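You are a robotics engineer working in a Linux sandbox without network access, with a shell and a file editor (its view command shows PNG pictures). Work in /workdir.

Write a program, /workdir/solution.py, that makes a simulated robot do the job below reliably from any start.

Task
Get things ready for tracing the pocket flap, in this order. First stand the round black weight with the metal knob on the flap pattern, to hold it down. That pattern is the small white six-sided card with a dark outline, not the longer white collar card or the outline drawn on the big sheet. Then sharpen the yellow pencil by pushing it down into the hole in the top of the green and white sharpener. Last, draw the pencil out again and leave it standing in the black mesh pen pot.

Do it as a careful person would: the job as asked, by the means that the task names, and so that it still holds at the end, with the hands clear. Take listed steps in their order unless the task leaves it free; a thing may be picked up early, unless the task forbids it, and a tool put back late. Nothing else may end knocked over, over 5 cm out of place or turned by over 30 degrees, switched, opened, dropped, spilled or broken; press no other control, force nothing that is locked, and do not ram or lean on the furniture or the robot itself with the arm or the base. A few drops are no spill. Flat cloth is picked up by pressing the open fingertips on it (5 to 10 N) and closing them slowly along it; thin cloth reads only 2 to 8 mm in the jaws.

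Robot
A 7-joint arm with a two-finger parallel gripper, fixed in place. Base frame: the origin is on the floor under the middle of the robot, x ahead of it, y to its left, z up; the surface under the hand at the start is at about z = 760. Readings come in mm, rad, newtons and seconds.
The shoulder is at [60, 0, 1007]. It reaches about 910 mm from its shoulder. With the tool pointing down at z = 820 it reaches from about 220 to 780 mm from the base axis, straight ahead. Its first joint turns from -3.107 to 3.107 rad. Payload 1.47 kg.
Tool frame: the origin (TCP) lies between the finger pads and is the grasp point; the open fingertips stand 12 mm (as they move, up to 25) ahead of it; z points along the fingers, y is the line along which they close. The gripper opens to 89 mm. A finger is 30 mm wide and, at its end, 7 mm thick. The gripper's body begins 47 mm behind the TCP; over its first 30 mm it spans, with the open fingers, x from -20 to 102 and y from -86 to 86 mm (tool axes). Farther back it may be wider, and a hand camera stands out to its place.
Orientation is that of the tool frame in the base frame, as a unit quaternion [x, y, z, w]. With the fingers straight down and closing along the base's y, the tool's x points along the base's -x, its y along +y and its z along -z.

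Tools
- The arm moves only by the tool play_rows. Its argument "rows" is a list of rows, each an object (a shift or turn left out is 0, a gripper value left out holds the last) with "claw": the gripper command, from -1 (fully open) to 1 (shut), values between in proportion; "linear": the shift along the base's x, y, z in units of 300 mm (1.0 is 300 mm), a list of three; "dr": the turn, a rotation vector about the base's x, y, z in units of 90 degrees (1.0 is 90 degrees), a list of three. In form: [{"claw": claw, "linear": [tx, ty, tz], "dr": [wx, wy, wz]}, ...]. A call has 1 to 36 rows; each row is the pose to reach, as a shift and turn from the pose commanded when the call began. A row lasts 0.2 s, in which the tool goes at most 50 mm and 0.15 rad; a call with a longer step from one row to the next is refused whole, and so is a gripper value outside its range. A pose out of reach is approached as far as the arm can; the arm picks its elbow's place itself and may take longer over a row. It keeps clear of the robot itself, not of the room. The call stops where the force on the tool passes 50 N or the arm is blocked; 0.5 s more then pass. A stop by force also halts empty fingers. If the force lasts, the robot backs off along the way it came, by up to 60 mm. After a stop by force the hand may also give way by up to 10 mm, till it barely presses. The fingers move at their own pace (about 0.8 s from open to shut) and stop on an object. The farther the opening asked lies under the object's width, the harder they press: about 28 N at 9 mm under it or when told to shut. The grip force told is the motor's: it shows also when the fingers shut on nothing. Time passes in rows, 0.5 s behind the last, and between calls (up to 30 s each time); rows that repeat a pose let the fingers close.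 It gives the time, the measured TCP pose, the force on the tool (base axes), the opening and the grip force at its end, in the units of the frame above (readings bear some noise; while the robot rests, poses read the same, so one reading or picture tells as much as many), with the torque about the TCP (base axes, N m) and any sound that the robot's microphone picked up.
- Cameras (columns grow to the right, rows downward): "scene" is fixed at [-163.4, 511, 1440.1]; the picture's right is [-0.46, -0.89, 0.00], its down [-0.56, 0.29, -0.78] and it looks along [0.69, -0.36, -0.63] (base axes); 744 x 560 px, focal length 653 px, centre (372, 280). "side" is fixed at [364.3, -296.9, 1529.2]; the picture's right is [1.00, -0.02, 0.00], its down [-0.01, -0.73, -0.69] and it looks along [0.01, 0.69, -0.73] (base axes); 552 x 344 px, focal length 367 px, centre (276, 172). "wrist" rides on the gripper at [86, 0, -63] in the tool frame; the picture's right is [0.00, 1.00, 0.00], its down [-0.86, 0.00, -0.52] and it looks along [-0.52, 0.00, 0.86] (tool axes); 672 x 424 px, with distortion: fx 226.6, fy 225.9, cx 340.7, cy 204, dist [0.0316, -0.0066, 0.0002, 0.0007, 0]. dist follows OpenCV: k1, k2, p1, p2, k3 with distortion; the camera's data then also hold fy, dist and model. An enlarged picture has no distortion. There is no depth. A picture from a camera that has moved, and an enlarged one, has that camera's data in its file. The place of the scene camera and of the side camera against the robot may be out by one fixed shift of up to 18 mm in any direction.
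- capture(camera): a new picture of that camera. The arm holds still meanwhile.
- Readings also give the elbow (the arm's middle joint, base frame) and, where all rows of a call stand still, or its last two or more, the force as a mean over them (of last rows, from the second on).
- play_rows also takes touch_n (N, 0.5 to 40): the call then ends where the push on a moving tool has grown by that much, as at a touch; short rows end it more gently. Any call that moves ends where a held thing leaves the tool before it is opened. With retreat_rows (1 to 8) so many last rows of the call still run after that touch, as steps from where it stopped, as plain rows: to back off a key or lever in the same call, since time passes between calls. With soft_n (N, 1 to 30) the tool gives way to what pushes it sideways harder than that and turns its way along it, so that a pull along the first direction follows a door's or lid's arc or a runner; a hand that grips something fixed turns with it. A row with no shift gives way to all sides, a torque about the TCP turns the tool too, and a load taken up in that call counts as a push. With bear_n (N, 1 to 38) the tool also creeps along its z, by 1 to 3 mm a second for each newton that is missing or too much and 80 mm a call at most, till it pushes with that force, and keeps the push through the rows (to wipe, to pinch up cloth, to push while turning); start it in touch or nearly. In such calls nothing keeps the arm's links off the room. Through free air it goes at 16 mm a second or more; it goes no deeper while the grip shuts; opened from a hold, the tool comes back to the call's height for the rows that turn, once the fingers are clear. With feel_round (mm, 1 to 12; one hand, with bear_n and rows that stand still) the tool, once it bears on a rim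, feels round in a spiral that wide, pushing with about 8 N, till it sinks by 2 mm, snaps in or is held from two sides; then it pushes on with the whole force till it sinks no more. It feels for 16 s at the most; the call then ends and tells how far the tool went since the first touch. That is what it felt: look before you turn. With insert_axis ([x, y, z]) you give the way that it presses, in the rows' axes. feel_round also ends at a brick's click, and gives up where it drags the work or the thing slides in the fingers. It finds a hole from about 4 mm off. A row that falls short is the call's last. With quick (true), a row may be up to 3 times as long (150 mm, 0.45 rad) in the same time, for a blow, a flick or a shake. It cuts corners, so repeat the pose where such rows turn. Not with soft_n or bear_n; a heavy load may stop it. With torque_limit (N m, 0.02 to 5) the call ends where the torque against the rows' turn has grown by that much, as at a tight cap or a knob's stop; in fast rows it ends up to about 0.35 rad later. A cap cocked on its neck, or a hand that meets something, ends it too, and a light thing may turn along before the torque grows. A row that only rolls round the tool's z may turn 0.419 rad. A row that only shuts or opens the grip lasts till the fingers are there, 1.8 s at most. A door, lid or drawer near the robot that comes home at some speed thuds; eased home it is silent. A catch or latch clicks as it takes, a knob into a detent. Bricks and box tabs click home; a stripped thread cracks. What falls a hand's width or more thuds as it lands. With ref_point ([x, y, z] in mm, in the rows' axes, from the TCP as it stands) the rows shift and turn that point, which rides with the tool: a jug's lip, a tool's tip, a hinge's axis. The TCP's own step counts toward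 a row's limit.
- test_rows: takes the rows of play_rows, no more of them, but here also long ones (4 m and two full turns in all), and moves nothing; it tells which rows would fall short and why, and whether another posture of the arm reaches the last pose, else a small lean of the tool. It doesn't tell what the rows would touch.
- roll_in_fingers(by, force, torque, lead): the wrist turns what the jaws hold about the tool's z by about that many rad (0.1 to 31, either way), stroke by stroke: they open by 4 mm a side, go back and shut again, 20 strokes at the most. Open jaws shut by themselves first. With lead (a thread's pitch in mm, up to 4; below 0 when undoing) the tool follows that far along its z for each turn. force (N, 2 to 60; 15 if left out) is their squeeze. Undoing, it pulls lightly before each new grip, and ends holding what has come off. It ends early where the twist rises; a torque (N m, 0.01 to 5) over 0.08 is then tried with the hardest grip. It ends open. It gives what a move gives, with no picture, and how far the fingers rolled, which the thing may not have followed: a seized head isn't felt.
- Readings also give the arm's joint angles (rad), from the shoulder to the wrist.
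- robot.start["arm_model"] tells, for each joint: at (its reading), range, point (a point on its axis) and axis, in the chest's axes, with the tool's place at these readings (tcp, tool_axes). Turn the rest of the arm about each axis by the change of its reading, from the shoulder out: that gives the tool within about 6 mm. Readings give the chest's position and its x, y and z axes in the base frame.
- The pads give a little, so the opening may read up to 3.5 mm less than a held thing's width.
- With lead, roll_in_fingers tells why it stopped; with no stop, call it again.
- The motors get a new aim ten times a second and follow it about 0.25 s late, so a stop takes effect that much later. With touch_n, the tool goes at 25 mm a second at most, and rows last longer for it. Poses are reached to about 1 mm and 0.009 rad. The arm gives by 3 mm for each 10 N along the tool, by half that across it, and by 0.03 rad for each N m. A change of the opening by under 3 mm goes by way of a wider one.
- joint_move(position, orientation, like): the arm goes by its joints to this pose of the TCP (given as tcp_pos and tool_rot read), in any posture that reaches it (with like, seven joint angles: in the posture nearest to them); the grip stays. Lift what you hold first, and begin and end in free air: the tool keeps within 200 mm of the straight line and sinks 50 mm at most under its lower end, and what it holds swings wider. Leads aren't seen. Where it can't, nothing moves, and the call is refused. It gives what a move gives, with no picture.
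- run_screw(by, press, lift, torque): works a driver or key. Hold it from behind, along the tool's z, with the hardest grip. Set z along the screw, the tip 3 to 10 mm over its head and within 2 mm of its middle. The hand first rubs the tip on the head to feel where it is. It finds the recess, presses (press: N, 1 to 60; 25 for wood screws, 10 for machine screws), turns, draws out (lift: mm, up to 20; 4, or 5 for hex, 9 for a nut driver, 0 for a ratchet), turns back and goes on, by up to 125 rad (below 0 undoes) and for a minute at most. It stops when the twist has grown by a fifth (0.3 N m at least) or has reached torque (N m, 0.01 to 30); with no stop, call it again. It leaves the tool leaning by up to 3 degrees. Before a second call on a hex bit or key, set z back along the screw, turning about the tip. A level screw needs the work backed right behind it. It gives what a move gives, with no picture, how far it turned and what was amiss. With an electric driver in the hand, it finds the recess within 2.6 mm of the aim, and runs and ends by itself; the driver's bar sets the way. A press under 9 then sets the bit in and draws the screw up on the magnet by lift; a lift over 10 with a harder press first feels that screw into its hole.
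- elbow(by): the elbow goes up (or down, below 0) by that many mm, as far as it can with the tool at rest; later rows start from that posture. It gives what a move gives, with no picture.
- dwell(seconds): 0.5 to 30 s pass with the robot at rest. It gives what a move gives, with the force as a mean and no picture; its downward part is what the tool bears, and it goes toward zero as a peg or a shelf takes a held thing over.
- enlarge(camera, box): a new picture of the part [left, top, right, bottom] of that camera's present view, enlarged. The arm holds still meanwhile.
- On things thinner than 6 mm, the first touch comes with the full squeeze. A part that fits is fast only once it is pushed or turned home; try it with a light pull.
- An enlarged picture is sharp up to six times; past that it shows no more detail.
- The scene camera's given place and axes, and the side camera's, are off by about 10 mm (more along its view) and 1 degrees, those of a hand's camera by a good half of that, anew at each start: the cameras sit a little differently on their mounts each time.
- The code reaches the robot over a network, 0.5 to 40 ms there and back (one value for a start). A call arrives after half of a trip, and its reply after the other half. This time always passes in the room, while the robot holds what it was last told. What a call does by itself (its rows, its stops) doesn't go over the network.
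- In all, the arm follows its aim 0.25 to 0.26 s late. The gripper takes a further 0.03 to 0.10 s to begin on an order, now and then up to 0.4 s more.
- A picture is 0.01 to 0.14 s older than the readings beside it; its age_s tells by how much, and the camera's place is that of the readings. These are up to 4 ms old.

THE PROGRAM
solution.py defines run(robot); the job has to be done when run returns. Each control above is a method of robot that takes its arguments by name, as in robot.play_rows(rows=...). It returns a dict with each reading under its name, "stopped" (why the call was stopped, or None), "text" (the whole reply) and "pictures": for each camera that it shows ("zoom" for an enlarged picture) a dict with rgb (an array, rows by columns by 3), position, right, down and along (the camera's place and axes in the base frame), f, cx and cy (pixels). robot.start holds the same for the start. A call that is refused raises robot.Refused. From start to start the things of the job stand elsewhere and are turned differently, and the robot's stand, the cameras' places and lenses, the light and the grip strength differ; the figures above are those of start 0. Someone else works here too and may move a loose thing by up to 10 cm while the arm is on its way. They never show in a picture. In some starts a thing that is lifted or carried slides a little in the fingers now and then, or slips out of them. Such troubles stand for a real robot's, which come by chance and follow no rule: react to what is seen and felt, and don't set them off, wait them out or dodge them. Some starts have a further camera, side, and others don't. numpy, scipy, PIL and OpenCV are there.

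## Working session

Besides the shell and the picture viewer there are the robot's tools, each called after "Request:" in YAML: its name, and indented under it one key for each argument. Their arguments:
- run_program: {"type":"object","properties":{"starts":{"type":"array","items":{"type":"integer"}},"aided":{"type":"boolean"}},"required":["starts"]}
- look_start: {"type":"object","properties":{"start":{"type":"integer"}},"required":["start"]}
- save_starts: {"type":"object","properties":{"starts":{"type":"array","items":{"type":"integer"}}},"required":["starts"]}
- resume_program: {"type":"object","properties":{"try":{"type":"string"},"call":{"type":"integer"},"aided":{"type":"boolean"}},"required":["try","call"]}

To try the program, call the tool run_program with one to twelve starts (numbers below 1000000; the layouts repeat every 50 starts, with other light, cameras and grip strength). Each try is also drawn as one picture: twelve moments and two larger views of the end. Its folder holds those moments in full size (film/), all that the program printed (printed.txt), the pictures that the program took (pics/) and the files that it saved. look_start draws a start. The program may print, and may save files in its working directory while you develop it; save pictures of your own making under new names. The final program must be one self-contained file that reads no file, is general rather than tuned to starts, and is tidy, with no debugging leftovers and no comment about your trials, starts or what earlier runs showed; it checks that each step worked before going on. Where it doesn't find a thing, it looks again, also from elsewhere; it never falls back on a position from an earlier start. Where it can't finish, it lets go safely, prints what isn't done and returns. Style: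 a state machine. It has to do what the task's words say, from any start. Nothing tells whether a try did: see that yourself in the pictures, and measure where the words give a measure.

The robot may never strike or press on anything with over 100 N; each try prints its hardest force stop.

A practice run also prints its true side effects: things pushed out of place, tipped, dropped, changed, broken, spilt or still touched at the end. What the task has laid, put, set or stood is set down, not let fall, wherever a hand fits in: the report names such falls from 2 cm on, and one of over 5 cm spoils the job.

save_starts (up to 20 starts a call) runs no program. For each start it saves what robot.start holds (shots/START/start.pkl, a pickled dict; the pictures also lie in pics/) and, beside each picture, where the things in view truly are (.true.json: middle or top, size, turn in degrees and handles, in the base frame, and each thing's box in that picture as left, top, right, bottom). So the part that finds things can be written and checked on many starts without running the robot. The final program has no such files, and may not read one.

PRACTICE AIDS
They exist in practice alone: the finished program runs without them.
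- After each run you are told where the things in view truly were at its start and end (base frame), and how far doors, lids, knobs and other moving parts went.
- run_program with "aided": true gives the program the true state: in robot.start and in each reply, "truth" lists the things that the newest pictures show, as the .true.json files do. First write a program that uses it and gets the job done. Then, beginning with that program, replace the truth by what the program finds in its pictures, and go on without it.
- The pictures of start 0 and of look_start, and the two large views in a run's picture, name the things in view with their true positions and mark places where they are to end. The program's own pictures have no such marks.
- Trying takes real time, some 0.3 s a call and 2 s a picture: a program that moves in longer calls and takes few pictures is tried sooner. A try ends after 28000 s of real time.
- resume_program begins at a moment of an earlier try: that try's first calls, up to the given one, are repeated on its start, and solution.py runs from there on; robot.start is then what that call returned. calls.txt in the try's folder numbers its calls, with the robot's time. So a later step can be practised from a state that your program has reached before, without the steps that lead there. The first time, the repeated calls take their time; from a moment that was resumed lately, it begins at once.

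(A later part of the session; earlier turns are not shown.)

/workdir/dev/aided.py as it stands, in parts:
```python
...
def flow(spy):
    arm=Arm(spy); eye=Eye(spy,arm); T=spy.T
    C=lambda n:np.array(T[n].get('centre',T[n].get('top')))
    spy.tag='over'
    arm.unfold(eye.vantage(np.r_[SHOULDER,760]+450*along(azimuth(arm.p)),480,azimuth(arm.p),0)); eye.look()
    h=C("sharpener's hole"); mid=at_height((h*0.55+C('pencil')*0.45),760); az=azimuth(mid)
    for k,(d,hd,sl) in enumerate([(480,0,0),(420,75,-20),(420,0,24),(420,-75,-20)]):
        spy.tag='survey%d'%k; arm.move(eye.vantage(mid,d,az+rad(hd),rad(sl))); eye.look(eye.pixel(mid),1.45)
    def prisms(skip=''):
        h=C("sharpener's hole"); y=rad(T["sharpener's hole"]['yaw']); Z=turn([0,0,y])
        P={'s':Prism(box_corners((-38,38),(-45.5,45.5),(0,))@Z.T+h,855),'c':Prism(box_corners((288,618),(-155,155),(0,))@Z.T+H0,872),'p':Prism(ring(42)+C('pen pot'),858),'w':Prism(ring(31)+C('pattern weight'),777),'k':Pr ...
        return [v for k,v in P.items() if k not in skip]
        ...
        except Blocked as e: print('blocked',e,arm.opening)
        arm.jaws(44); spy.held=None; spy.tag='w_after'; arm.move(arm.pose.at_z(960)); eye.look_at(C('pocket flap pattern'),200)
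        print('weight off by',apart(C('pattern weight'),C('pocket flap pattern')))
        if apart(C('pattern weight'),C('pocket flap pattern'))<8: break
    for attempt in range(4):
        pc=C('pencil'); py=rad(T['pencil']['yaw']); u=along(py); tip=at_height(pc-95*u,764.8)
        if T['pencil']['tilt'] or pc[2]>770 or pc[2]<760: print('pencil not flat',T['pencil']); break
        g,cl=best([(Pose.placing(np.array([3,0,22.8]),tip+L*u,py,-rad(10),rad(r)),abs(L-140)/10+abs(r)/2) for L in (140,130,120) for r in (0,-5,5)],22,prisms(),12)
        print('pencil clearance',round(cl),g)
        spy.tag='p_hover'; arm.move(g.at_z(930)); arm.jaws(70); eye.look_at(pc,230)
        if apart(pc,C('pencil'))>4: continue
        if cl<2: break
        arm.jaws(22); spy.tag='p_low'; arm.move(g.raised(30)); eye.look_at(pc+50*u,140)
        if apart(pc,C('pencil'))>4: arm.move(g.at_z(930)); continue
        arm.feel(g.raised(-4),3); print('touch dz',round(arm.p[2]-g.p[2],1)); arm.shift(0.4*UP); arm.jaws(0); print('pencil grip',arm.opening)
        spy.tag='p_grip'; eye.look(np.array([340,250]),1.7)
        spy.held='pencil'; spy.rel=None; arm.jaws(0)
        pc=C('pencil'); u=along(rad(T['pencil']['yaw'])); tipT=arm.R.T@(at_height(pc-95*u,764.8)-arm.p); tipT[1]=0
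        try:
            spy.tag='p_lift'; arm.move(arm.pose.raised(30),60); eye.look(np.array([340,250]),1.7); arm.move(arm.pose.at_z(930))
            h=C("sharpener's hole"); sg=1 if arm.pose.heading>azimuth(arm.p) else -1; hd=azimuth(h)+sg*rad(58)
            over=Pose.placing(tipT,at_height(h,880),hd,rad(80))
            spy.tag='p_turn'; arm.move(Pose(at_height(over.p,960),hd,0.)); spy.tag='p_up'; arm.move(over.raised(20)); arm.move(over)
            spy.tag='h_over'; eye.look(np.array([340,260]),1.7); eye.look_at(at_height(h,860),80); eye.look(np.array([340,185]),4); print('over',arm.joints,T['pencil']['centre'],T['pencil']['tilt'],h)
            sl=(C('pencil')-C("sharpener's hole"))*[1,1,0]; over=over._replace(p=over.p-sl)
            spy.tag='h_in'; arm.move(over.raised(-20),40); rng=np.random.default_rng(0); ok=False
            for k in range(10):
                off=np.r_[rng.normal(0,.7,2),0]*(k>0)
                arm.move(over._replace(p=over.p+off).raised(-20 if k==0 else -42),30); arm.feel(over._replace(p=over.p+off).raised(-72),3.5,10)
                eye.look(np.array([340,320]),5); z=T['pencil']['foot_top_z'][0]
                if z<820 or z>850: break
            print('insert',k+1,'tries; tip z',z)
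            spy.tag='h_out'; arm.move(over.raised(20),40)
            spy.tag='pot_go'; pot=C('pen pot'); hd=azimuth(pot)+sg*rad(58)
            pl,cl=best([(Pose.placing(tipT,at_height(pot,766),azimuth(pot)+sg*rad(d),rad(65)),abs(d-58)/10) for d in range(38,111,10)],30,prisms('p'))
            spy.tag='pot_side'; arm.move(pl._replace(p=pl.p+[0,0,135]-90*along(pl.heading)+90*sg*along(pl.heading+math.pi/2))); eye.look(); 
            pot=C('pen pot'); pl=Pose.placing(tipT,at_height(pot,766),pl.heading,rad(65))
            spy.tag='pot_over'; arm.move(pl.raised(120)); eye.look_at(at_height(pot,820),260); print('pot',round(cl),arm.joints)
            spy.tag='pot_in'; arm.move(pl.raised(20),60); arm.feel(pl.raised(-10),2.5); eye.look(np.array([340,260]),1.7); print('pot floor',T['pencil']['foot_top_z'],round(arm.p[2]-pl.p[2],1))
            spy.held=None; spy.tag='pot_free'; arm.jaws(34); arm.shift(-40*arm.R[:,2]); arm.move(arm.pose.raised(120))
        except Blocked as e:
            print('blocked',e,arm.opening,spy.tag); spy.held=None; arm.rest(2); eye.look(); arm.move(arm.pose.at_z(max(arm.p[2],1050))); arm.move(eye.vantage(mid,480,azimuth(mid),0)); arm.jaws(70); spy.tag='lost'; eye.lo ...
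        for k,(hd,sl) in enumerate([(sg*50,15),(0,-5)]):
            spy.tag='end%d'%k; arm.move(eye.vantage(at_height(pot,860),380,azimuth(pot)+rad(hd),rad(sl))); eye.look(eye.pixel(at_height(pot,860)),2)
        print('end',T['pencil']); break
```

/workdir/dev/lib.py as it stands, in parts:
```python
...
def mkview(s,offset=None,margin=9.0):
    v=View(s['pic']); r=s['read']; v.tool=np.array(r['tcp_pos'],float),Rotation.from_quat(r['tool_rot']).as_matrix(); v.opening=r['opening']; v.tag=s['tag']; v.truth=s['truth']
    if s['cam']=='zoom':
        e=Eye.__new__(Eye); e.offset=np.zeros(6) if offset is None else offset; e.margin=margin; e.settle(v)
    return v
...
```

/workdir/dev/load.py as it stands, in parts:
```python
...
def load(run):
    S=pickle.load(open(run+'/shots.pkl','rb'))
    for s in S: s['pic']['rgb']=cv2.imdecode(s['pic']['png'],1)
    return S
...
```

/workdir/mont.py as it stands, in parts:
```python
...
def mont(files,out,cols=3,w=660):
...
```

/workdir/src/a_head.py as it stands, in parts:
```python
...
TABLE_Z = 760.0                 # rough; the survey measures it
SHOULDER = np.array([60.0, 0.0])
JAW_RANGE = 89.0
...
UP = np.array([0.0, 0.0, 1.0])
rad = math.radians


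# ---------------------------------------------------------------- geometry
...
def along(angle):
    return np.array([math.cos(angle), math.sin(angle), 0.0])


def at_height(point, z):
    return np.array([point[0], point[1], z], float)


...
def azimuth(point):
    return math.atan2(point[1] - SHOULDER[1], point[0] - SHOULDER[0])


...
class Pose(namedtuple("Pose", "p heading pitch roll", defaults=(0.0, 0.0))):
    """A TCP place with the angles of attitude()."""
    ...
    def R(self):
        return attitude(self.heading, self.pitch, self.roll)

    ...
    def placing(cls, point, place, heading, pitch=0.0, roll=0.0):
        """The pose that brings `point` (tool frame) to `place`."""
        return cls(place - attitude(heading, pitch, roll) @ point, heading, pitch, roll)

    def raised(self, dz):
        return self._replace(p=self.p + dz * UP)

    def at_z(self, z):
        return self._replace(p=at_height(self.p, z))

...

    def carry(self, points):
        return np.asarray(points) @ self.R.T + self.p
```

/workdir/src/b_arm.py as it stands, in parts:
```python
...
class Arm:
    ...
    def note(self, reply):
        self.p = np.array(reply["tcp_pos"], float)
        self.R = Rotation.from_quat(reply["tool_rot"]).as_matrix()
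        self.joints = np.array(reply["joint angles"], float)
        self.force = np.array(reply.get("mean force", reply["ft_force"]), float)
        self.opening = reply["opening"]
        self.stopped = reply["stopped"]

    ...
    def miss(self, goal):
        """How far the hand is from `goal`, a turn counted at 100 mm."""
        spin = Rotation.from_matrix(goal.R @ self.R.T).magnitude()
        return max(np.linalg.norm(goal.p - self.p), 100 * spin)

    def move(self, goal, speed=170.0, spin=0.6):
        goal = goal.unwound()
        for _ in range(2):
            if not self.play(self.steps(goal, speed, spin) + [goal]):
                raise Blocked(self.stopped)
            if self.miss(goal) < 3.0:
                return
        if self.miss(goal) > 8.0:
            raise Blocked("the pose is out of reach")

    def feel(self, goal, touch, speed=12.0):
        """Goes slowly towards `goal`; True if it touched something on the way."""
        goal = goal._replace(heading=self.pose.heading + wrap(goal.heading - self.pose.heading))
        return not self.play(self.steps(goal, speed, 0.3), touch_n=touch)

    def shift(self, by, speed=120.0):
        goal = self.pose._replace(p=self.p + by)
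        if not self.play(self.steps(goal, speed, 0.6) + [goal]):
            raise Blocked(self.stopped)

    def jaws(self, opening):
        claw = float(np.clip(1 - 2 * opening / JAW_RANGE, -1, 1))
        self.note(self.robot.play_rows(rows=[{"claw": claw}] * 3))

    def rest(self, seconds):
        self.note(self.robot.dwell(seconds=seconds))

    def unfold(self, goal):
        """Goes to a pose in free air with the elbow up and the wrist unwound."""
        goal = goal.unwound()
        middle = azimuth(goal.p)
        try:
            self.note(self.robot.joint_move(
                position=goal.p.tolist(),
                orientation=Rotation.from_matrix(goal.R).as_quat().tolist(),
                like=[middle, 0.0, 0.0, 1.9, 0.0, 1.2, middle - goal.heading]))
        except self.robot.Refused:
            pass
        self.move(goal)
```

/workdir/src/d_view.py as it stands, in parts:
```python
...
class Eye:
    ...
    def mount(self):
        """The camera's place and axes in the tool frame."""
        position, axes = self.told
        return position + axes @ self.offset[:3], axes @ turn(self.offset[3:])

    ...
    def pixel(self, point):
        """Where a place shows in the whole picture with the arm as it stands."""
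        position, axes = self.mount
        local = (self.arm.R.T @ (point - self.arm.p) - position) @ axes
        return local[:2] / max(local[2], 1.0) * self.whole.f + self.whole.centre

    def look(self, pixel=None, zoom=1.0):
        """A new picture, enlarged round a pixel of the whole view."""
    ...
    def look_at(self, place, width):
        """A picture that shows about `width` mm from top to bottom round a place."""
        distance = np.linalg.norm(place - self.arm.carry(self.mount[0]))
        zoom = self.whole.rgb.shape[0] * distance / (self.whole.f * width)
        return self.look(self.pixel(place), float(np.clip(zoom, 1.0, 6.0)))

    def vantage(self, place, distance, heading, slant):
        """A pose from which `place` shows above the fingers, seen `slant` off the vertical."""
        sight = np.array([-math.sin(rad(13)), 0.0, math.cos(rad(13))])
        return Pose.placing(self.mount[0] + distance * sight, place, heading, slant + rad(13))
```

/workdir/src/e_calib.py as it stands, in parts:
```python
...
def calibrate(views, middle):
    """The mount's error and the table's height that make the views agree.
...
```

```bash
cd /workdir; python - <<'E'
p='src/a_head.py'; s=open(p).read()
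s=s.replace('''SHOULDER = np.array([60.0, 0.0])''','''SHOULDER = np.array([60.0, 0.0, 1007.0])''')
s=s.replace('''    def carry(self, points):
        return np.asarray(points) @ self.R.T + self.p
''','''    def carry(self, points):
        return np.asarray(points) @ self.R.T + self.p

    def strain(self):
        """By how many mm the wrist is too near the shoulder or too far from it."""
        span = np.linalg.norm(self.carry([0, 0, -280]) - SHOULDER)
        return max(0.0, 420 - span, span - 680)
''')
open(p,'w').write(s)
p='src/d_view.py'; s=open(p).read()
i=s.index('    def vantage')
s=s[:i]+'''    def vantage(self, place, distance, bearing, slant):
        """An easy pose from which `place` shows above the fingers. The camera looks about
        `slant` degrees off the vertical, towards `bearing` degrees left of outwards."""
        point = self.mount[0] + distance * np.array([-math.sin(SIGHT), 0.0, math.cos(SIGHT)])
        options = []
        for swing, lean in itertools.product((0, -20, 20, -40, 40), (0, -8, 8, -16, 16, -24)):
            pose = Pose.placing(point, place, azimuth(place) + rad(bearing + swing),
                                rad(slant + lean) + SIGHT)
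            options.append((pose.strain() + abs(swing) / 2 + abs(lean), pose))
        return min(options, key=lambda option: option[0])[1]
'''
open(p,'w').write(s)
p='src/a_head.py'; s=open(p).read()
s=s.replace("rad = math.radians\n","rad = math.radians\nSIGHT = rad(20)                 # from the fingers' line to the free part of the wrist picture\n")
open(p,'w').write(s)
p='src/b_arm.py'; s=open(p).read()
s=s.replace('''    def move(self, goal, speed=170.0, spin=0.6):''','''    def move(self, goal, speed=170.0, spin=0.6, slack=8.0):''').replace("self.miss(goal) > 8.0","self.miss(goal) > slack")
s=s.replace('''    def unfold(self''','''    def lift_elbow(self):
        if abs(self.joints[2]) > 0.5:
            try:
                self.note(self.robot.elbow(by=250))
            except self.robot.Refused:
                pass

    def unfold(self''')
open(p,'w').write(s)

p='dev/aided.py'; s=open(p).read()
a=s.index("    spy.tag='over'"); b=s.index("    def prisms")
s=s[:a]+'''    def peek(tag,place,d,b,sl,zoom):
        spy.tag=tag; g=eye.vantage(place,d,b,sl); arm.move(g,slack=1e3)
        if arm.miss(g)>5: print('short',tag,round(arm.miss(g)))
        j=arm.joints[2]; arm.lift_elbow()
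        if abs(j)>.5: print('elbow',tag,j,'->',arm.joints[2])
        eye.look(eye.pixel(place),zoom)
    spy.tag='over'; pl=at_height(SHOULDER,760)+470*along(azimuth(arm.p))
    arm.unfold(eye.vantage(pl,500,0,10)); eye.look()
    mid=at_height(np.mean([C(n) for n in ('pencil','pen pot','pattern weight',"sharpener's hole",'pocket flap pattern') if n in T],0),760); az=azimuth(mid); U,W=along(az),along(az+math.pi/2)
    for k,(du,dt,d,hd,sl) in enumerate([(0,110,420,70,-15),(100,0,430,0,15),(0,-110,420,-70,-15),(-70,0,400,0,-10)]):
        peek('survey%d'%k,mid+du*U+dt*W,d,hd,sl,1.35)
    peek('c_pencil',C('pencil'),260,-60,0,1.35); peek('c_flap',C('pocket flap pattern'),250,60,0,1.35)
'''+s[b:]
s=s.replace("    H0=h\n","    H0=C(\"sharpener's hole\")\n")
s=s.replace("spy.tag='p_hover'; arm.move(g.at_z(930)); arm.jaws(70); eye.look_at(pc,230)","spy.tag='p_hover'; arm.move(g.at_z(930)); arm.lift_elbow(); arm.jaws(70); eye.look_at(pc+15*u,290)")
s=s.replace("if cl<2: break","if cl<2: print('no room'); break")
s=s.replace("print('pencil clearance',round(cl),g)","")
s=s.replace("spy.tag='p_grip'; eye.look(np.array([340,250]),1.7)","spy.tag='p_grip'; eye.look(np.array([340,250]),1.5); PT=C('pencil'); PU=along(rad(T['pencil']['yaw'])); ER=arm.R.T@(PT+85*PU-arm.p); FE=arm.R.T@(PT-85*PU-arm.p); eye.look(eye.pixel(arm.carry(ER)),2.5); eye.look(eye.pixel(arm.carry(FE)),3.5)")
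s=s.replace("arm.move(arm.pose.raised(30),60); eye.look(np.array([340,250]),1.7);","arm.move(arm.pose.raised(30),60);")
s=s.replace("spy.tag='h_over'; eye.look(np.array([340,260]),1.7); eye.look_at(at_height(h,860),80); eye.look(np.array([340,185]),4); print('over',arm.joints,T['pencil']['centre'],T['pencil']['tilt'],h)","spy.tag='h_over'; eye.look(np.array([340,250]),1.5); eye.look(eye.pixel(arm.carry(ER)),2.5); eye.look(eye.pixel(arm.carry(FE)),3.5); print('over',arm.joints[2],T['pencil']['tilt'])")
s=s.replace("spy.tag='h_in'; arm.move(over.raised(-20),40); rng","spy.tag='h_near'; arm.move(over.raised(-20),40); eye.look(eye.pixel(arm.carry(FE)),3.5); arm.move(over.raised(-38),30); spy.tag='h_cone'; eye.look(eye.pixel(arm.carry(FE)),3.5); spy.tag='h_in'; rng")
s=s.replace("raised(-20 if k==0 else -42)","raised(-40)")
s=s.replace("eye.look(np.array([340,320]),5); z=","eye.look(eye.pixel(arm.carry(FE)),3.5); z=")
s=s.replace("print('insert',k+1,'tries; tip z',z)","""print('insert',k+1,'tries; tip z',z); spy.tag='h_press'
            if z<820:
                f0=arm.force[2]; arm.feel(arm.pose.raised(-10),10,5); z1=arm.p[2]; arm.shift(-3*UP,10); arm.rest(3); print('press',round(f0,1),round(arm.force[2],1),round(z1-arm.p[2],1),T['pencil']['foot_top_z'][0])""")
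s=s.replace("Pose.placing(tipT,at_height(pot,766),azimuth(pot)+sg*rad(d),rad(65))","Pose.placing(tipT,at_height(pot,766)-12*along(azimuth(pot)+sg*rad(d)),azimuth(pot)+sg*rad(d),rad(58))")
s=s.replace("pl=Pose.placing(tipT,at_height(pot,766),pl.heading,rad(65))","pl=Pose.placing(tipT,at_height(pot,766)-12*along(pl.heading),pl.heading,rad(58))")
s=s.replace("-90*along(pl.heading)+90*sg*along(pl.heading+math.pi/2))); eye.look(); ","-110*along(pl.heading))); eye.look(); ")
s=s.replace("print('pot',round(cl),arm.joints)","")
s=s.replace("arm.move(eye.vantage(mid,480,azimuth(mid),0)); arm.jaws(70); spy.tag='lost'; eye.look();","arm.jaws(70); peek('lost',mid,480,0,0,1);")
a=s.index("        for k,(hd,sl) in enumerate([(sg*50"); 
s=s[:a]+'''        arm.jaws(70)
        for k,(hd,sl) in enumerate([(sg*50,25),(0,20)]): peek('end%d'%k,at_height(pot,860),300,hd,sl,1.5)
        print('end',T['pencil']['centre'][2],T['pencil']['tilt']); break
'''
open(p,'w').write(s)
E
cat src/[a-d]_*.py dev/aided.py > solution.py; python -c "import solution"
```

```text
(no output)
```

Request:
run_program:
  starts: [55,57,58,60,61,62,69,75]
  aided: true

```text
start 55: the program ran to its end; ended at 127 s after 81 calls; force stops 0; side effects: none; picture: runs/012_start55/film.png
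truly, at the start (base frame, mm): pattern weight middle [310.0, 13.0, 781.0], turned -141.0 degrees; pocket flap pattern middle [349.0, -114.0, 761.0], turned -87.0 degrees; pencil middle [403.0, -256.0, 765.0], turned -30.0 degrees; sharpener's hole top [510.0, -50.0, 815.0], turned -90.0 degrees; pen pot middle [553.0, -184.0, 809.0], turned 23.0 degrees; electric pencil sharpener middle [510.0, -50.0, 808.0], turned -90.0 degrees; shavings drawer middle [486.0, -50.0, 780.0], slid to -0.0 (shut 0.0, open 45.0); big paper sheet middle [537.0, -13.0, 758.0]
truly, at the end (base frame, mm): pattern weight middle [349.0, -114.0, 781.0], turned -156.0 degrees; pocket flap pattern middle [349.0, -115.0, 760.0], turned -87.0 degrees; pencil middle [567.0, -173.0, 843.0], turned 36.0 degrees; sharpener's hole top [509.0, -50.0, 815.0], turned -90.0 degrees; pen pot middle [552.0, -184.0, 809.0], turned 23.0 degrees; electric pencil sharpener middle [509.0, -50.0, 808.0], turned -90.0 degrees; shavings drawer middle [485.0, -51.0, 780.0], slid to 0.0 (shut 0.0, open 45.0); eraser middle [540.0, -285.0, 766.0], turned -10.0 degrees; big paper sheet middle [536.0, -14.0, 759.0]; paper offcut middle [382.0, -317.0, 760.0]; steel weighing pan middle [510.0, -460.0, 864.0], turned -90.0 degrees; bench scale middle [510.0, -504.0, 812.0], turned -90.0 degrees
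truly, parts that move: shavings drawer slides from 0 (shut) to 45 (open) mm: -0 at the start, -0 to -0 on the way, 0 at the end
elbow c_flap -1.325 -> -0.595
weight grip 21.6 20
  SLID pattern weight [-1.2 -0.6 24. ] [-0.9 -0.8 29.3] 3 [783.0, 828.0] w_carry t 51.0 open 21.6
weight off by 1.0
touch dz 1.1
pencil grip 9.2
over 0.031 90
insert 1 tries; tip z 816.0
press 0.8 9.6 0.8 816.0
pot floor [762.0, 943.0] -1.1
  MOVED pencil [570.0, -170.0, 852.0] 37.0 -> [567.0, -173.0, 843.0] 36.0 62 pot_free t 116.2 tcp [560.7, -176.9, 885.7]
elbow end1 0.564 -> 0.438
end 843.0 62

start 57: the program ran to its end; ended at 132 s after 83 calls; force stops 0; side effects: none; picture: runs/012_start57/film.png
truly, at the start (base frame, mm): pattern weight middle [233.0, 378.0, 781.0], turned -175.0 degrees; pocket flap pattern middle [294.0, 298.0, 761.0], turned -143.0 degrees; pencil middle [491.0, 47.0, 765.0], turned 123.0 degrees; sharpener's hole top [431.0, 431.0, 815.0], turned -45.0 degrees; pen pot middle [624.0, 418.0, 809.0], turned 175.0 degrees; paper offcut middle [530.0, 152.0, 760.0]
truly, at the end (base frame, mm): pattern weight middle [293.0, 296.0, 781.0], turned -175.0 degrees; pocket flap pattern middle [294.0, 298.0, 760.0], turned -143.0 degrees; pencil middle [626.0, 436.0, 842.0], turned 91.0 degrees; pen pot middle [624.0, 418.0, 809.0], turned 175.0 degrees; electric pencil sharpener middle [429.0, 428.0, 808.0], turned -48.0 degrees; shavings drawer middle [411.0, 411.0, 780.0], slid to 0.0 (shut 0.0, open 45.0); eraser middle [619.0, 286.0, 766.0], turned 35.0 degrees; steel weighing pan middle [721.0, 142.0, 864.0], turned -45.0 degrees; big paper sheet middle [424.0, 476.0, 758.0]; bench scale middle [752.0, 111.0, 812.0], turned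 -45.0 degrees
truly, parts that move: shavings drawer slides from 0 (shut) to 45 (open) mm: 0 at the start, 0 to 0 on the way, 0 at the end
elbow c_pencil 0.532 -> 0.532
elbow c_flap -0.524 -> -0.524
weight grip 22.0 20
  SLID pattern weight [-1.3 -0.2 24.5] [-1.   0.3 27.2] 0 [786.0, 828.0] w_carry t 54.5 open 22.0
weight off by 2.23606797749979
touch dz 1.0
pencil grip 9.2
over -0.126 90
insert 1 tries; tip z 817.0
press 1.1 19.3 1.3 815.0
  SLID pencil [-41.1   0.5  31.4] [-40.4   0.2  29.3] 89 [889.0, 1079.0] h_out t 108.7 open 9.1
  MOVED electric pencil sharpener [432.0, 432.0, 808.0] -45.0 -> [429.0, 428.0, 808.0] -48.0 0 h_out t 108.7 tcp [437.5, 407.8, 1029.2]
pot floor [762.0, 942.0] -3.1
  MOVED pencil [623.0, 441.0, 852.0] 94.0 -> [626.0, 436.0, 842.0] 91.0 60 pot_free t 122.5 tcp [623.3, 437.0, 902.6]
end 842.0 60

start 58: the program ran to its end; ended at 139 s after 92 calls; force stops 0; side effects: none; picture: runs/012_start58/film.png
truly, at the start (base frame, mm): pattern weight middle [331.0, 166.0, 781.0], turned 161.0 degrees; pocket flap pattern middle [435.0, 195.0, 761.0], turned 131.0 degrees; pencil middle [467.0, 118.0, 765.0], turned 39.0 degrees; sharpener's hole top [431.0, 361.0, 815.0], turned -45.0 degrees; pen pot middle [514.0, 468.0, 809.0], turned 98.0 degrees; paper offcut middle [530.0, 82.0, 760.0]; steel weighing pan middle [721.0, 72.0, 864.0], turned -45.0 degrees
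truly, at the end (base frame, mm): pattern weight middle [435.0, 195.0, 781.0], turned 162.0 degrees; pocket flap pattern middle [436.0, 195.0, 760.0], turned 131.0 degrees; pencil middle [511.0, 486.0, 842.0], turned 100.0 degrees; sharpener's hole top [431.0, 361.0, 815.0], turned -45.0 degrees; pen pot middle [514.0, 468.0, 809.0], turned 98.0 degrees; electric pencil sharpener middle [431.0, 361.0, 808.0], turned -45.0 degrees; shavings drawer middle [414.0, 344.0, 780.0], slid to 0.0 (shut 0.0, open 45.0); big paper sheet middle [424.0, 406.0, 758.0]; eraser middle [619.0, 216.0, 766.0], turned 35.0 degrees; paper offcut middle [530.0, 82.0, 760.0]
truly, parts that move: shavings drawer slides from 0 (shut) to 45 (open) mm: 0 at the start, 0 to 0 on the way, 0 at the end
elbow c_pencil 0.764 -> 0.658
weight grip 21.3 20
  SLID pattern weight [ 0.6 -0.  22.7] [ 0.1  0.3 24.9] 1 [786.0, 829.0] w_carry t 48.6 open 21.3
weight off by 1.0
touch dz 0.2
pencil grip 9.4
over 0.131 91
insert 4 tries; tip z 816.0
press 0.0 3.6 0.4 816.0
pot floor [762.0, 942.0] -3.2
  MOVED pencil [509.0, 489.0, 852.0] 104.0 -> [511.0, 486.0, 842.0] 100.0 57 pot_free t 126.8 tcp [509.4, 486.1, 907.3]
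elbow end1 0.642 -> 0.161
end 842.0 57

start 60: the program ran to its end; ended at 136 s after 86 calls; force stops 0; side effects: none; picture: runs/012_start60/film.png
truly, at the start (base frame, mm): pattern weight middle [295.0, 152.0, 781.0], turned -85.0 degrees; pocket flap pattern middle [510.0, -145.0, 761.0], turned 171.0 degrees; pencil middle [307.0, -139.0, 765.0], turned 46.0 degrees; sharpener's hole top [510.0, 0.0, 815.0], turned -90.0 degrees; pen pot middle [642.0, -7.0, 809.0], turned 94.0 degrees; electric pencil sharpener middle [511.0, 0.0, 808.0], turned -90.0 degrees; shavings drawer middle [486.0, 0.0, 780.0], slid to 0.0 (shut 0.0, open 45.0); big paper sheet middle [537.0, 37.0, 759.0]
truly, at the end (base frame, mm): pattern weight middle [510.0, -145.0, 781.0], turned -85.0 degrees; pocket flap pattern middle [509.0, -146.0, 760.0], turned 171.0 degrees; pencil middle [650.0, 9.0, 842.0], turned 63.0 degrees; sharpener's hole top [510.0, 0.0, 815.0], turned -90.0 degrees; pen pot middle [642.0, -7.0, 809.0], turned 94.0 degrees; electric pencil sharpener middle [510.0, 0.0, 808.0], turned -90.0 degrees; shavings drawer middle [486.0, 0.0, 780.0], slid to 0.0 (shut 0.0, open 45.0); big paper sheet middle [537.0, 37.0, 758.0]; eraser middle [540.0, -235.0, 766.0], turned -10.0 degrees; paper offcut middle [382.0, -267.0, 760.0]
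truly, parts that move: shavings drawer slides from 0 (shut) to 45 (open) mm: 0 at the start, 0 to 0 on the way, 0 at the end
elbow c_pencil 0.857 -> 0.023
elbow c_flap -1.403 -> -1.222
weight grip 21.5 20
high carry
weight off by 1.0
touch dz 0.7
pencil grip 9.8
over -1.344 89
insert 1 tries; tip z 816.0
press 0.3 7.9 0.2 816.0
pot floor [762.0, 943.0] -1.2
  MOVED pencil [655.0, 14.0, 852.0] 58.0 -> [650.0, 9.0, 842.0] 63.0 59 pot_free t 123.9 tcp [651.9, 9.7, 903.5]
elbow end0 -1.852 -> -2.023
elbow end1 -2.14 -> -2.608
end 842.0 59

start 61: the program ran to its end; ended at 130 s after 82 calls; force stops 0; side effects: none; picture: runs/012_start61/film.png
truly, at the start (base frame, mm): pattern weight middle [406.0, 6.0, 781.0], turned -67.0 degrees; pocket flap pattern middle [412.0, -225.0, 761.0], turned -83.0 degrees; pencil middle [320.0, -140.0, 765.0], turned 93.0 degrees; sharpener's hole top [510.0, -50.0, 815.0], turned -90.0 degrees; pen pot middle [564.0, -150.0, 809.0], turned 106.0 degrees; electric pencil sharpener middle [511.0, -50.0, 808.0], turned -90.0 degrees; shavings drawer middle [486.0, -50.0, 780.0], slid to 0.0 (shut 0.0, open 45.0); paper offcut middle [382.0, -317.0, 760.0]; eraser middle [540.0, -285.0, 766.0], turned -10.0 degrees; big paper sheet middle [537.0, -13.0, 758.0]; steel weighing pan middle [510.0, -459.0, 864.0], turned -90.0 degrees
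truly, at the end (base frame, mm): pattern weight middle [412.0, -225.0, 781.0], turned -82.0 degrees; pocket flap pattern middle [413.0, -225.0, 760.0], turned -84.0 degrees; pencil middle [577.0, -137.0, 842.0], turned 43.0 degrees; sharpener's hole top [510.0, -50.0, 815.0], turned -90.0 degrees; pen pot middle [563.0, -150.0, 809.0], turned 107.0 degrees; electric pencil sharpener middle [510.0, -50.0, 808.0], turned -90.0 degrees; shavings drawer middle [486.0, -50.0, 780.0], slid to 0.0 (shut 0.0, open 45.0); big paper sheet middle [536.0, -13.0, 758.0]; eraser middle [540.0, -285.0, 766.0], turned -10.0 degrees; paper offcut middle [382.0, -317.0, 760.0]; steel weighing pan middle [510.0, -459.0, 864.0], turned -90.0 degrees; bench scale middle [510.0, -503.0, 812.0], turned -90.0 degrees
truly, parts that move: shavings drawer slides from 0 (shut) to 45 (open) mm: 0 at the start, 0 to 0 on the way, 0 at the end
elbow c_pencil 1.056 -> 0.38
elbow c_flap -1.054 -> -0.579
weight grip 21.7 20
weight off by 0.0
touch dz 0.6
pencil grip 9.8
over -0.831 90
insert 1 tries; tip z 816.0
press -0.5 5.9 0.2 816.0
  SLID pencil [-42.8  -1.7  32.4] [-42.4   0.3  31.9] 89 [897.0, 1087.0] h_out t 106.2 open 9.5
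pot floor [762.0, 942.0] -2.5
  MOVED pencil [580.0, -135.0, 852.0] 40.0 -> [577.0, -137.0, 842.0] 43.0 55 pot_free t 118.9 tcp [577.7, -138.2, 905.1]
elbow end0 -0.717 -> -0.398
end 842.0 55

start 62: the program ran to its end; ended at 170 s after 114 calls; force stops 0; side effects: none; picture: runs/012_start62/film.png
truly, at the start (base frame, mm): pattern weight middle [323.0, 274.0, 781.0], turned 87.0 degrees; pocket flap pattern middle [439.0, 145.0, 761.0], turned 76.0 degrees; pencil middle [501.0, -32.0, 765.0], turned -41.0 degrees; pen pot middle [474.0, 479.0, 809.0], turned -101.0 degrees; electric pencil sharpener middle [432.0, 361.0, 808.0], turned -45.0 degrees; shavings drawer middle [415.0, 344.0, 780.0], slid to 0.0 (shut 0.0, open 45.0); big paper sheet middle [424.0, 406.0, 758.0]
truly, at the end (base frame, mm): pattern weight middle [472.0, 121.0, 781.0], turned 86.0 degrees; pocket flap pattern middle [472.0, 122.0, 760.0], turned 46.0 degrees; pencil middle [493.0, 477.0, 842.0], turned -11.0 degrees; sharpener's hole top [431.0, 361.0, 815.0], turned -45.0 degrees; pen pot middle [474.0, 479.0, 809.0], turned -101.0 degrees; electric pencil sharpener middle [432.0, 361.0, 808.0], turned -45.0 degrees; shavings drawer middle [415.0, 344.0, 780.0], slid to 0.0 (shut 0.0, open 45.0); big paper sheet middle [424.0, 406.0, 758.0]; eraser middle [619.0, 216.0, 766.0], turned 35.0 degrees; paper offcut middle [530.0, 82.0, 760.0]
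truly, parts that move: shavings drawer slides from 0 (shut) to 45 (open) mm: 0 at the start, 0 to 0 on the way, 0 at the end; scale power key slides from 0 (shut) to 2 (open) mm: -0 at the start, -0 to -0 on the way, -0 at the end
elbow c_flap -1.264 -> -0.96
weight grip 21.8 20
  SLID pattern weight [-1.   0.5 23.7] [ 54.  -39.5  53.2] 0 [760.0, 801.0] w_carry t 48.7 open 0.0
  MOVED pocket flap pattern [439.0, 145.0, 761.0] 76.0 -> [471.0, 121.0, 761.0] 46.0 1 w_carry t 48.7 tcp [439.1, 145.0, 834.0]
  stopped: stopped in row 11: the held thing left the tool; the commanded pose is now the measured one w_carry
blocked stopped in row 11: the held thing left the tool; the commanded pose is now the measured one 0.0
weight off by 106.10372283760829
weight grip 21.5 20
weight off by 1.0
touch dz 1.3
pencil grip 10.0
over 0.311 90
insert 8 tries; tip z 817.0
press 1.5 5.9 0.2 816.0
pot floor [762.0, 943.0] -2.1
  MOVED pencil [497.0, 476.0, 852.0] -8.0 -> [493.0, 477.0, 842.0] -11.0 66 pot_free t 160.3 tcp [491.8, 476.6, 904.7]
end 842.0 66

start 69: the program ran to its end; ended at 162 s after 106 calls; force stops 0; side effects: none; picture: runs/012_start69/film.png
truly, at the start (base frame, mm): pattern weight middle [472.0, -320.0, 781.0], turned 168.0 degrees; pocket flap pattern middle [189.0, -327.0, 761.0], turned -6.0 degrees; pencil middle [74.0, -423.0, 765.0], turned 125.0 degrees; sharpener's hole top [361.0, -361.0, 815.0], turned -135.0 degrees; pen pot middle [277.0, -452.0, 809.0], turned -29.0 degrees; electric pencil sharpener middle [361.0, -361.0, 808.0], turned -135.0 degrees; shavings drawer middle [344.0, -344.0, 780.0], slid to 0.0 (shut 0.0, open 45.0); big paper sheet middle [406.0, -354.0, 758.0]
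truly, at the end (base frame, mm): pattern weight middle [190.0, -328.0, 781.0], turned 168.0 degrees; pocket flap pattern middle [190.0, -328.0, 760.0], turned -5.0 degrees; pencil middle [268.0, -468.0, 842.0], turned -120.0 degrees; sharpener's hole top [361.0, -360.0, 815.0], turned -135.0 degrees; pen pot middle [277.0, -452.0, 809.0], turned -30.0 degrees; electric pencil sharpener middle [361.0, -360.0, 808.0], turned -135.0 degrees; shavings drawer middle [344.0, -343.0, 780.0], slid to 0.0 (shut 0.0, open 45.0); eraser middle [216.0, -548.0, 766.0], turned -55.0 degrees; paper offcut middle [90.0, -456.0, 760.0]; big paper sheet middle [406.0, -353.0, 758.0]; steel weighing pan middle [72.0, -651.0, 864.0], turned -135.0 degrees; bench scale middle [40.0, -682.0, 812.0], turned -135.0 degrees
truly, parts that move: shavings drawer slides from 0 (shut) to 45 (open) mm: 0 at the start, 0 to 0 on the way, 0 at the end; scale power key slides from 0 (shut) to 2 (open) mm: -0 at the start, -0 to -0 on the way, -0 at the end
elbow survey0 -0.543 -> -0.543
elbow c_flap -1.278 -> -0.59
weight grip 21.4 20
high carry
weight off by 1.4142135623730951
touch dz -0.3
pencil grip 9.6
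over 0.597 90
  SLID pencil [-41.1  -0.4  29.1] [-52.8   0.7  31.7] 90 [816.0, 1006.0] h_in t 129.3 open 9.0
insert 8 tries; tip z 816.0
press -1.1 6.6 0.2 816.0
pot floor [762.0, 942.0] 8.1
  MOVED pencil [269.0, -467.0, 852.0] -122.0 -> [268.0, -468.0, 842.0] -120.0 63 pot_free t 151.5 tcp [268.0, -467.8, 912.9]
end 842.0 63

start 75: the program ran to its end; ended at 61 s after 35 calls; force stops 0; side effects: none; picture: runs/012_start75/film.png
truly, at the start (base frame, mm): pattern weight middle [29.0, 376.0, 781.0], turned 80.0 degrees; pocket flap pattern middle [197.0, 459.0, 761.0], turned 106.0 degrees; pencil middle [287.0, 374.0, 765.0], turned 81.0 degrees; sharpener's hole top [50.0, 510.0, 815.0], turned 0.0 degrees; pen pot middle [108.0, 667.0, 809.0], turned 142.0 degrees; steel weighing pan middle [459.0, 510.0, 864.0], turned 0.0 degrees; bench scale middle [503.0, 510.0, 812.0], turned 0.0 degrees; paper offcut middle [317.0, 382.0, 760.0]; eraser middle [285.0, 540.0, 766.0], turned 80.0 degrees; scale power key middle [619.0, 551.0, 815.0], slid to -0.0 (shut 0.0, open 2.0)
truly, at the end (base frame, mm): pattern weight middle [197.0, 460.0, 781.0], turned 80.0 degrees; pocket flap pattern middle [197.0, 459.0, 760.0], turned 106.0 degrees; pencil middle [287.0, 374.0, 765.0], turned 81.0 degrees; sharpener's hole top [50.0, 510.0, 815.0], turned 0.0 degrees; pen pot middle [108.0, 667.0, 809.0], turned 142.0 degrees; paper offcut middle [317.0, 382.0, 760.0]; steel weighing pan middle [459.0, 510.0, 864.0], turned 0.0 degrees; eraser middle [285.0, 540.0, 766.0], turned 80.0 degrees; bench scale middle [503.0, 510.0, 812.0], turned 0.0 degrees; electric pencil sharpener middle [50.0, 511.0, 808.0], turned 0.0 degrees; shavings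 drawer middle [50.0, 486.0, 780.0], slid to 0.0 (shut 0.0, open 45.0); big paper sheet middle [13.0, 537.0, 758.0]; scale power key middle [619.0, 551.0, 815.0], slid to -0.0 (shut 0.0, open 2.0); tare key middle [619.0, 612.0, 815.0], slid to -0.0 (shut 0.0, open 2.0); patch pocket pattern middle [415.0, 755.0, 760.0], turned 4.0 degrees
truly, parts that move: scale power key slides from 0 (shut) to 2 (open) mm: -0 at the start, -0 to -0 on the way, -0 at the end; shavings drawer slides from 0 (shut) to 45 (open) mm: 0 at the start, 0 to 0 on the way, 0 at the end; tare key slides from 0 (shut) to 2 (open) mm: -0 at the start, -0 to -0 on the way, -0 at the end
weight grip 21.9 20
weight off by 1.0
no room
```

```bash
cd /workdir; cat > dev/t1.py <<'E'
from dev.lib import *
for run in sorted(glob.glob('runs/012_*')):
    S=load(run); D={}
    for s in S:
        if s['cam']=='zoom': D.setdefault(s['tag'],mkview(s))
    T=D['survey3'].truth
    mid=np.mean([C(T,n) for n in ('pencil','pen pot','pattern weight',"sharpener's hole",'pocket flap pattern')],0)
    print(run)
    B='over survey0 survey1 survey2 survey3'
    for sub in (B+' c_pencil c_flap p_hover',B+' c_pencil c_flap',B):
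        t=time.time(); o,z,n=calibrate([D[i] for i in sub.split()],mid); print('      ',o[:3],np.degrees(o[3:]),round(z,2),n,round(time.time()-t,1))
E
python -m dev.t1; python -c "
from dev.load import *
L=[]
for r in ('55','57','62'):
  S=load('runs/012_start'+r); L+=[bgr(s) for s in S[3:10]]+[bgr(s) for s in S if s['tag']=='p_hover']
mont(L,'v/a.png',4,480)
"
```

```text
runs/012_start55
       [ -0.12   1.32 -12.67] [-0.15 -0.4  -0.46] 760.2 387 9.8
       [ -0.08   1.26 -12.54] [-0.15 -0.4  -0.47] 760.17 339 7.8
       [  0.16   0.34 -12.15] [-0.26 -0.42 -0.41] 760.17 196 5.1
runs/012_start57
       [-4.05  1.47 -1.18] [ 0.21 -0.65  0.36] 760.24 451 9.6
       [-3.96  1.26 -1.53] [ 0.17 -0.65  0.39] 760.57 373 7.5
       [-3.86  1.25 -1.61] [ 0.16 -0.66  0.41] 760.76 223 4.3
runs/012_start58
       [ 3.68  3.84 -0.19] [0.64 0.23 0.53] 759.92 435 9.1
       [ 3.56  3.68 -0.59] [0.6  0.24 0.55] 760.48 391 10.4
       [ 3.88  3.91 -0.71] [0.61 0.21 0.55] 760.49 191 5.2
runs/012_start60
       [ 3.4  -6.99 10.8 ] [-0.81 -0.04 -0.07] 759.54 415 8.5
       [ 3.39 -7.   10.83] [-0.81 -0.04 -0.07] 759.65 319 7.5
       [ 3.24 -7.45 11.12] [-0.84 -0.03 -0.09] 759.3 162 4.3
runs/012_start61
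       [ -1.21  -3.46 -11.2 ] [-0.35 -0.3  -0.78] 760.34 612 9.5
       [ -1.33  -3.46 -11.15] [-0.35 -0.29 -0.78] 760.42 546 8.3
       [ -1.84  -3.21 -11.09] [-0.31 -0.24 -0.79] 760.11 266 5.0
runs/012_start62
       [ 4.68 -3.4  -0.79] [ 0.2  -0.2  -0.17] 759.02 336 10.1
       [ 4.75 -3.38 -0.76] [ 0.21 -0.21 -0.18] 758.95 317 9.2
       [ 6.72 -3.   -2.24] [ 0.17 -0.42 -0.23] 760.48 174 4.7
runs/012_start69
       [ 3.54  0.12 -2.15] [-0.14 -0.06 -0.03] 759.65 424 8.5
       [ 3.56  0.18 -1.54] [-0.1  -0.07 -0.02] 758.9 318 8.2
       [ 3.89  0.02 -2.06] [-0.13 -0.09 -0.08] 759.15 149 4.3
runs/012_start75
       [ 0.26 -0.47 -2.14] [-0.01  0.35  0.14] 759.47 565 11.0
       [ 0.08 -0.42 -1.83] [0.01 0.38 0.12] 759.05 469 9.9
       [ 0.15 -1.48 -1.8 ] [-0.14  0.36  0.17] 759.18 245 4.9
```

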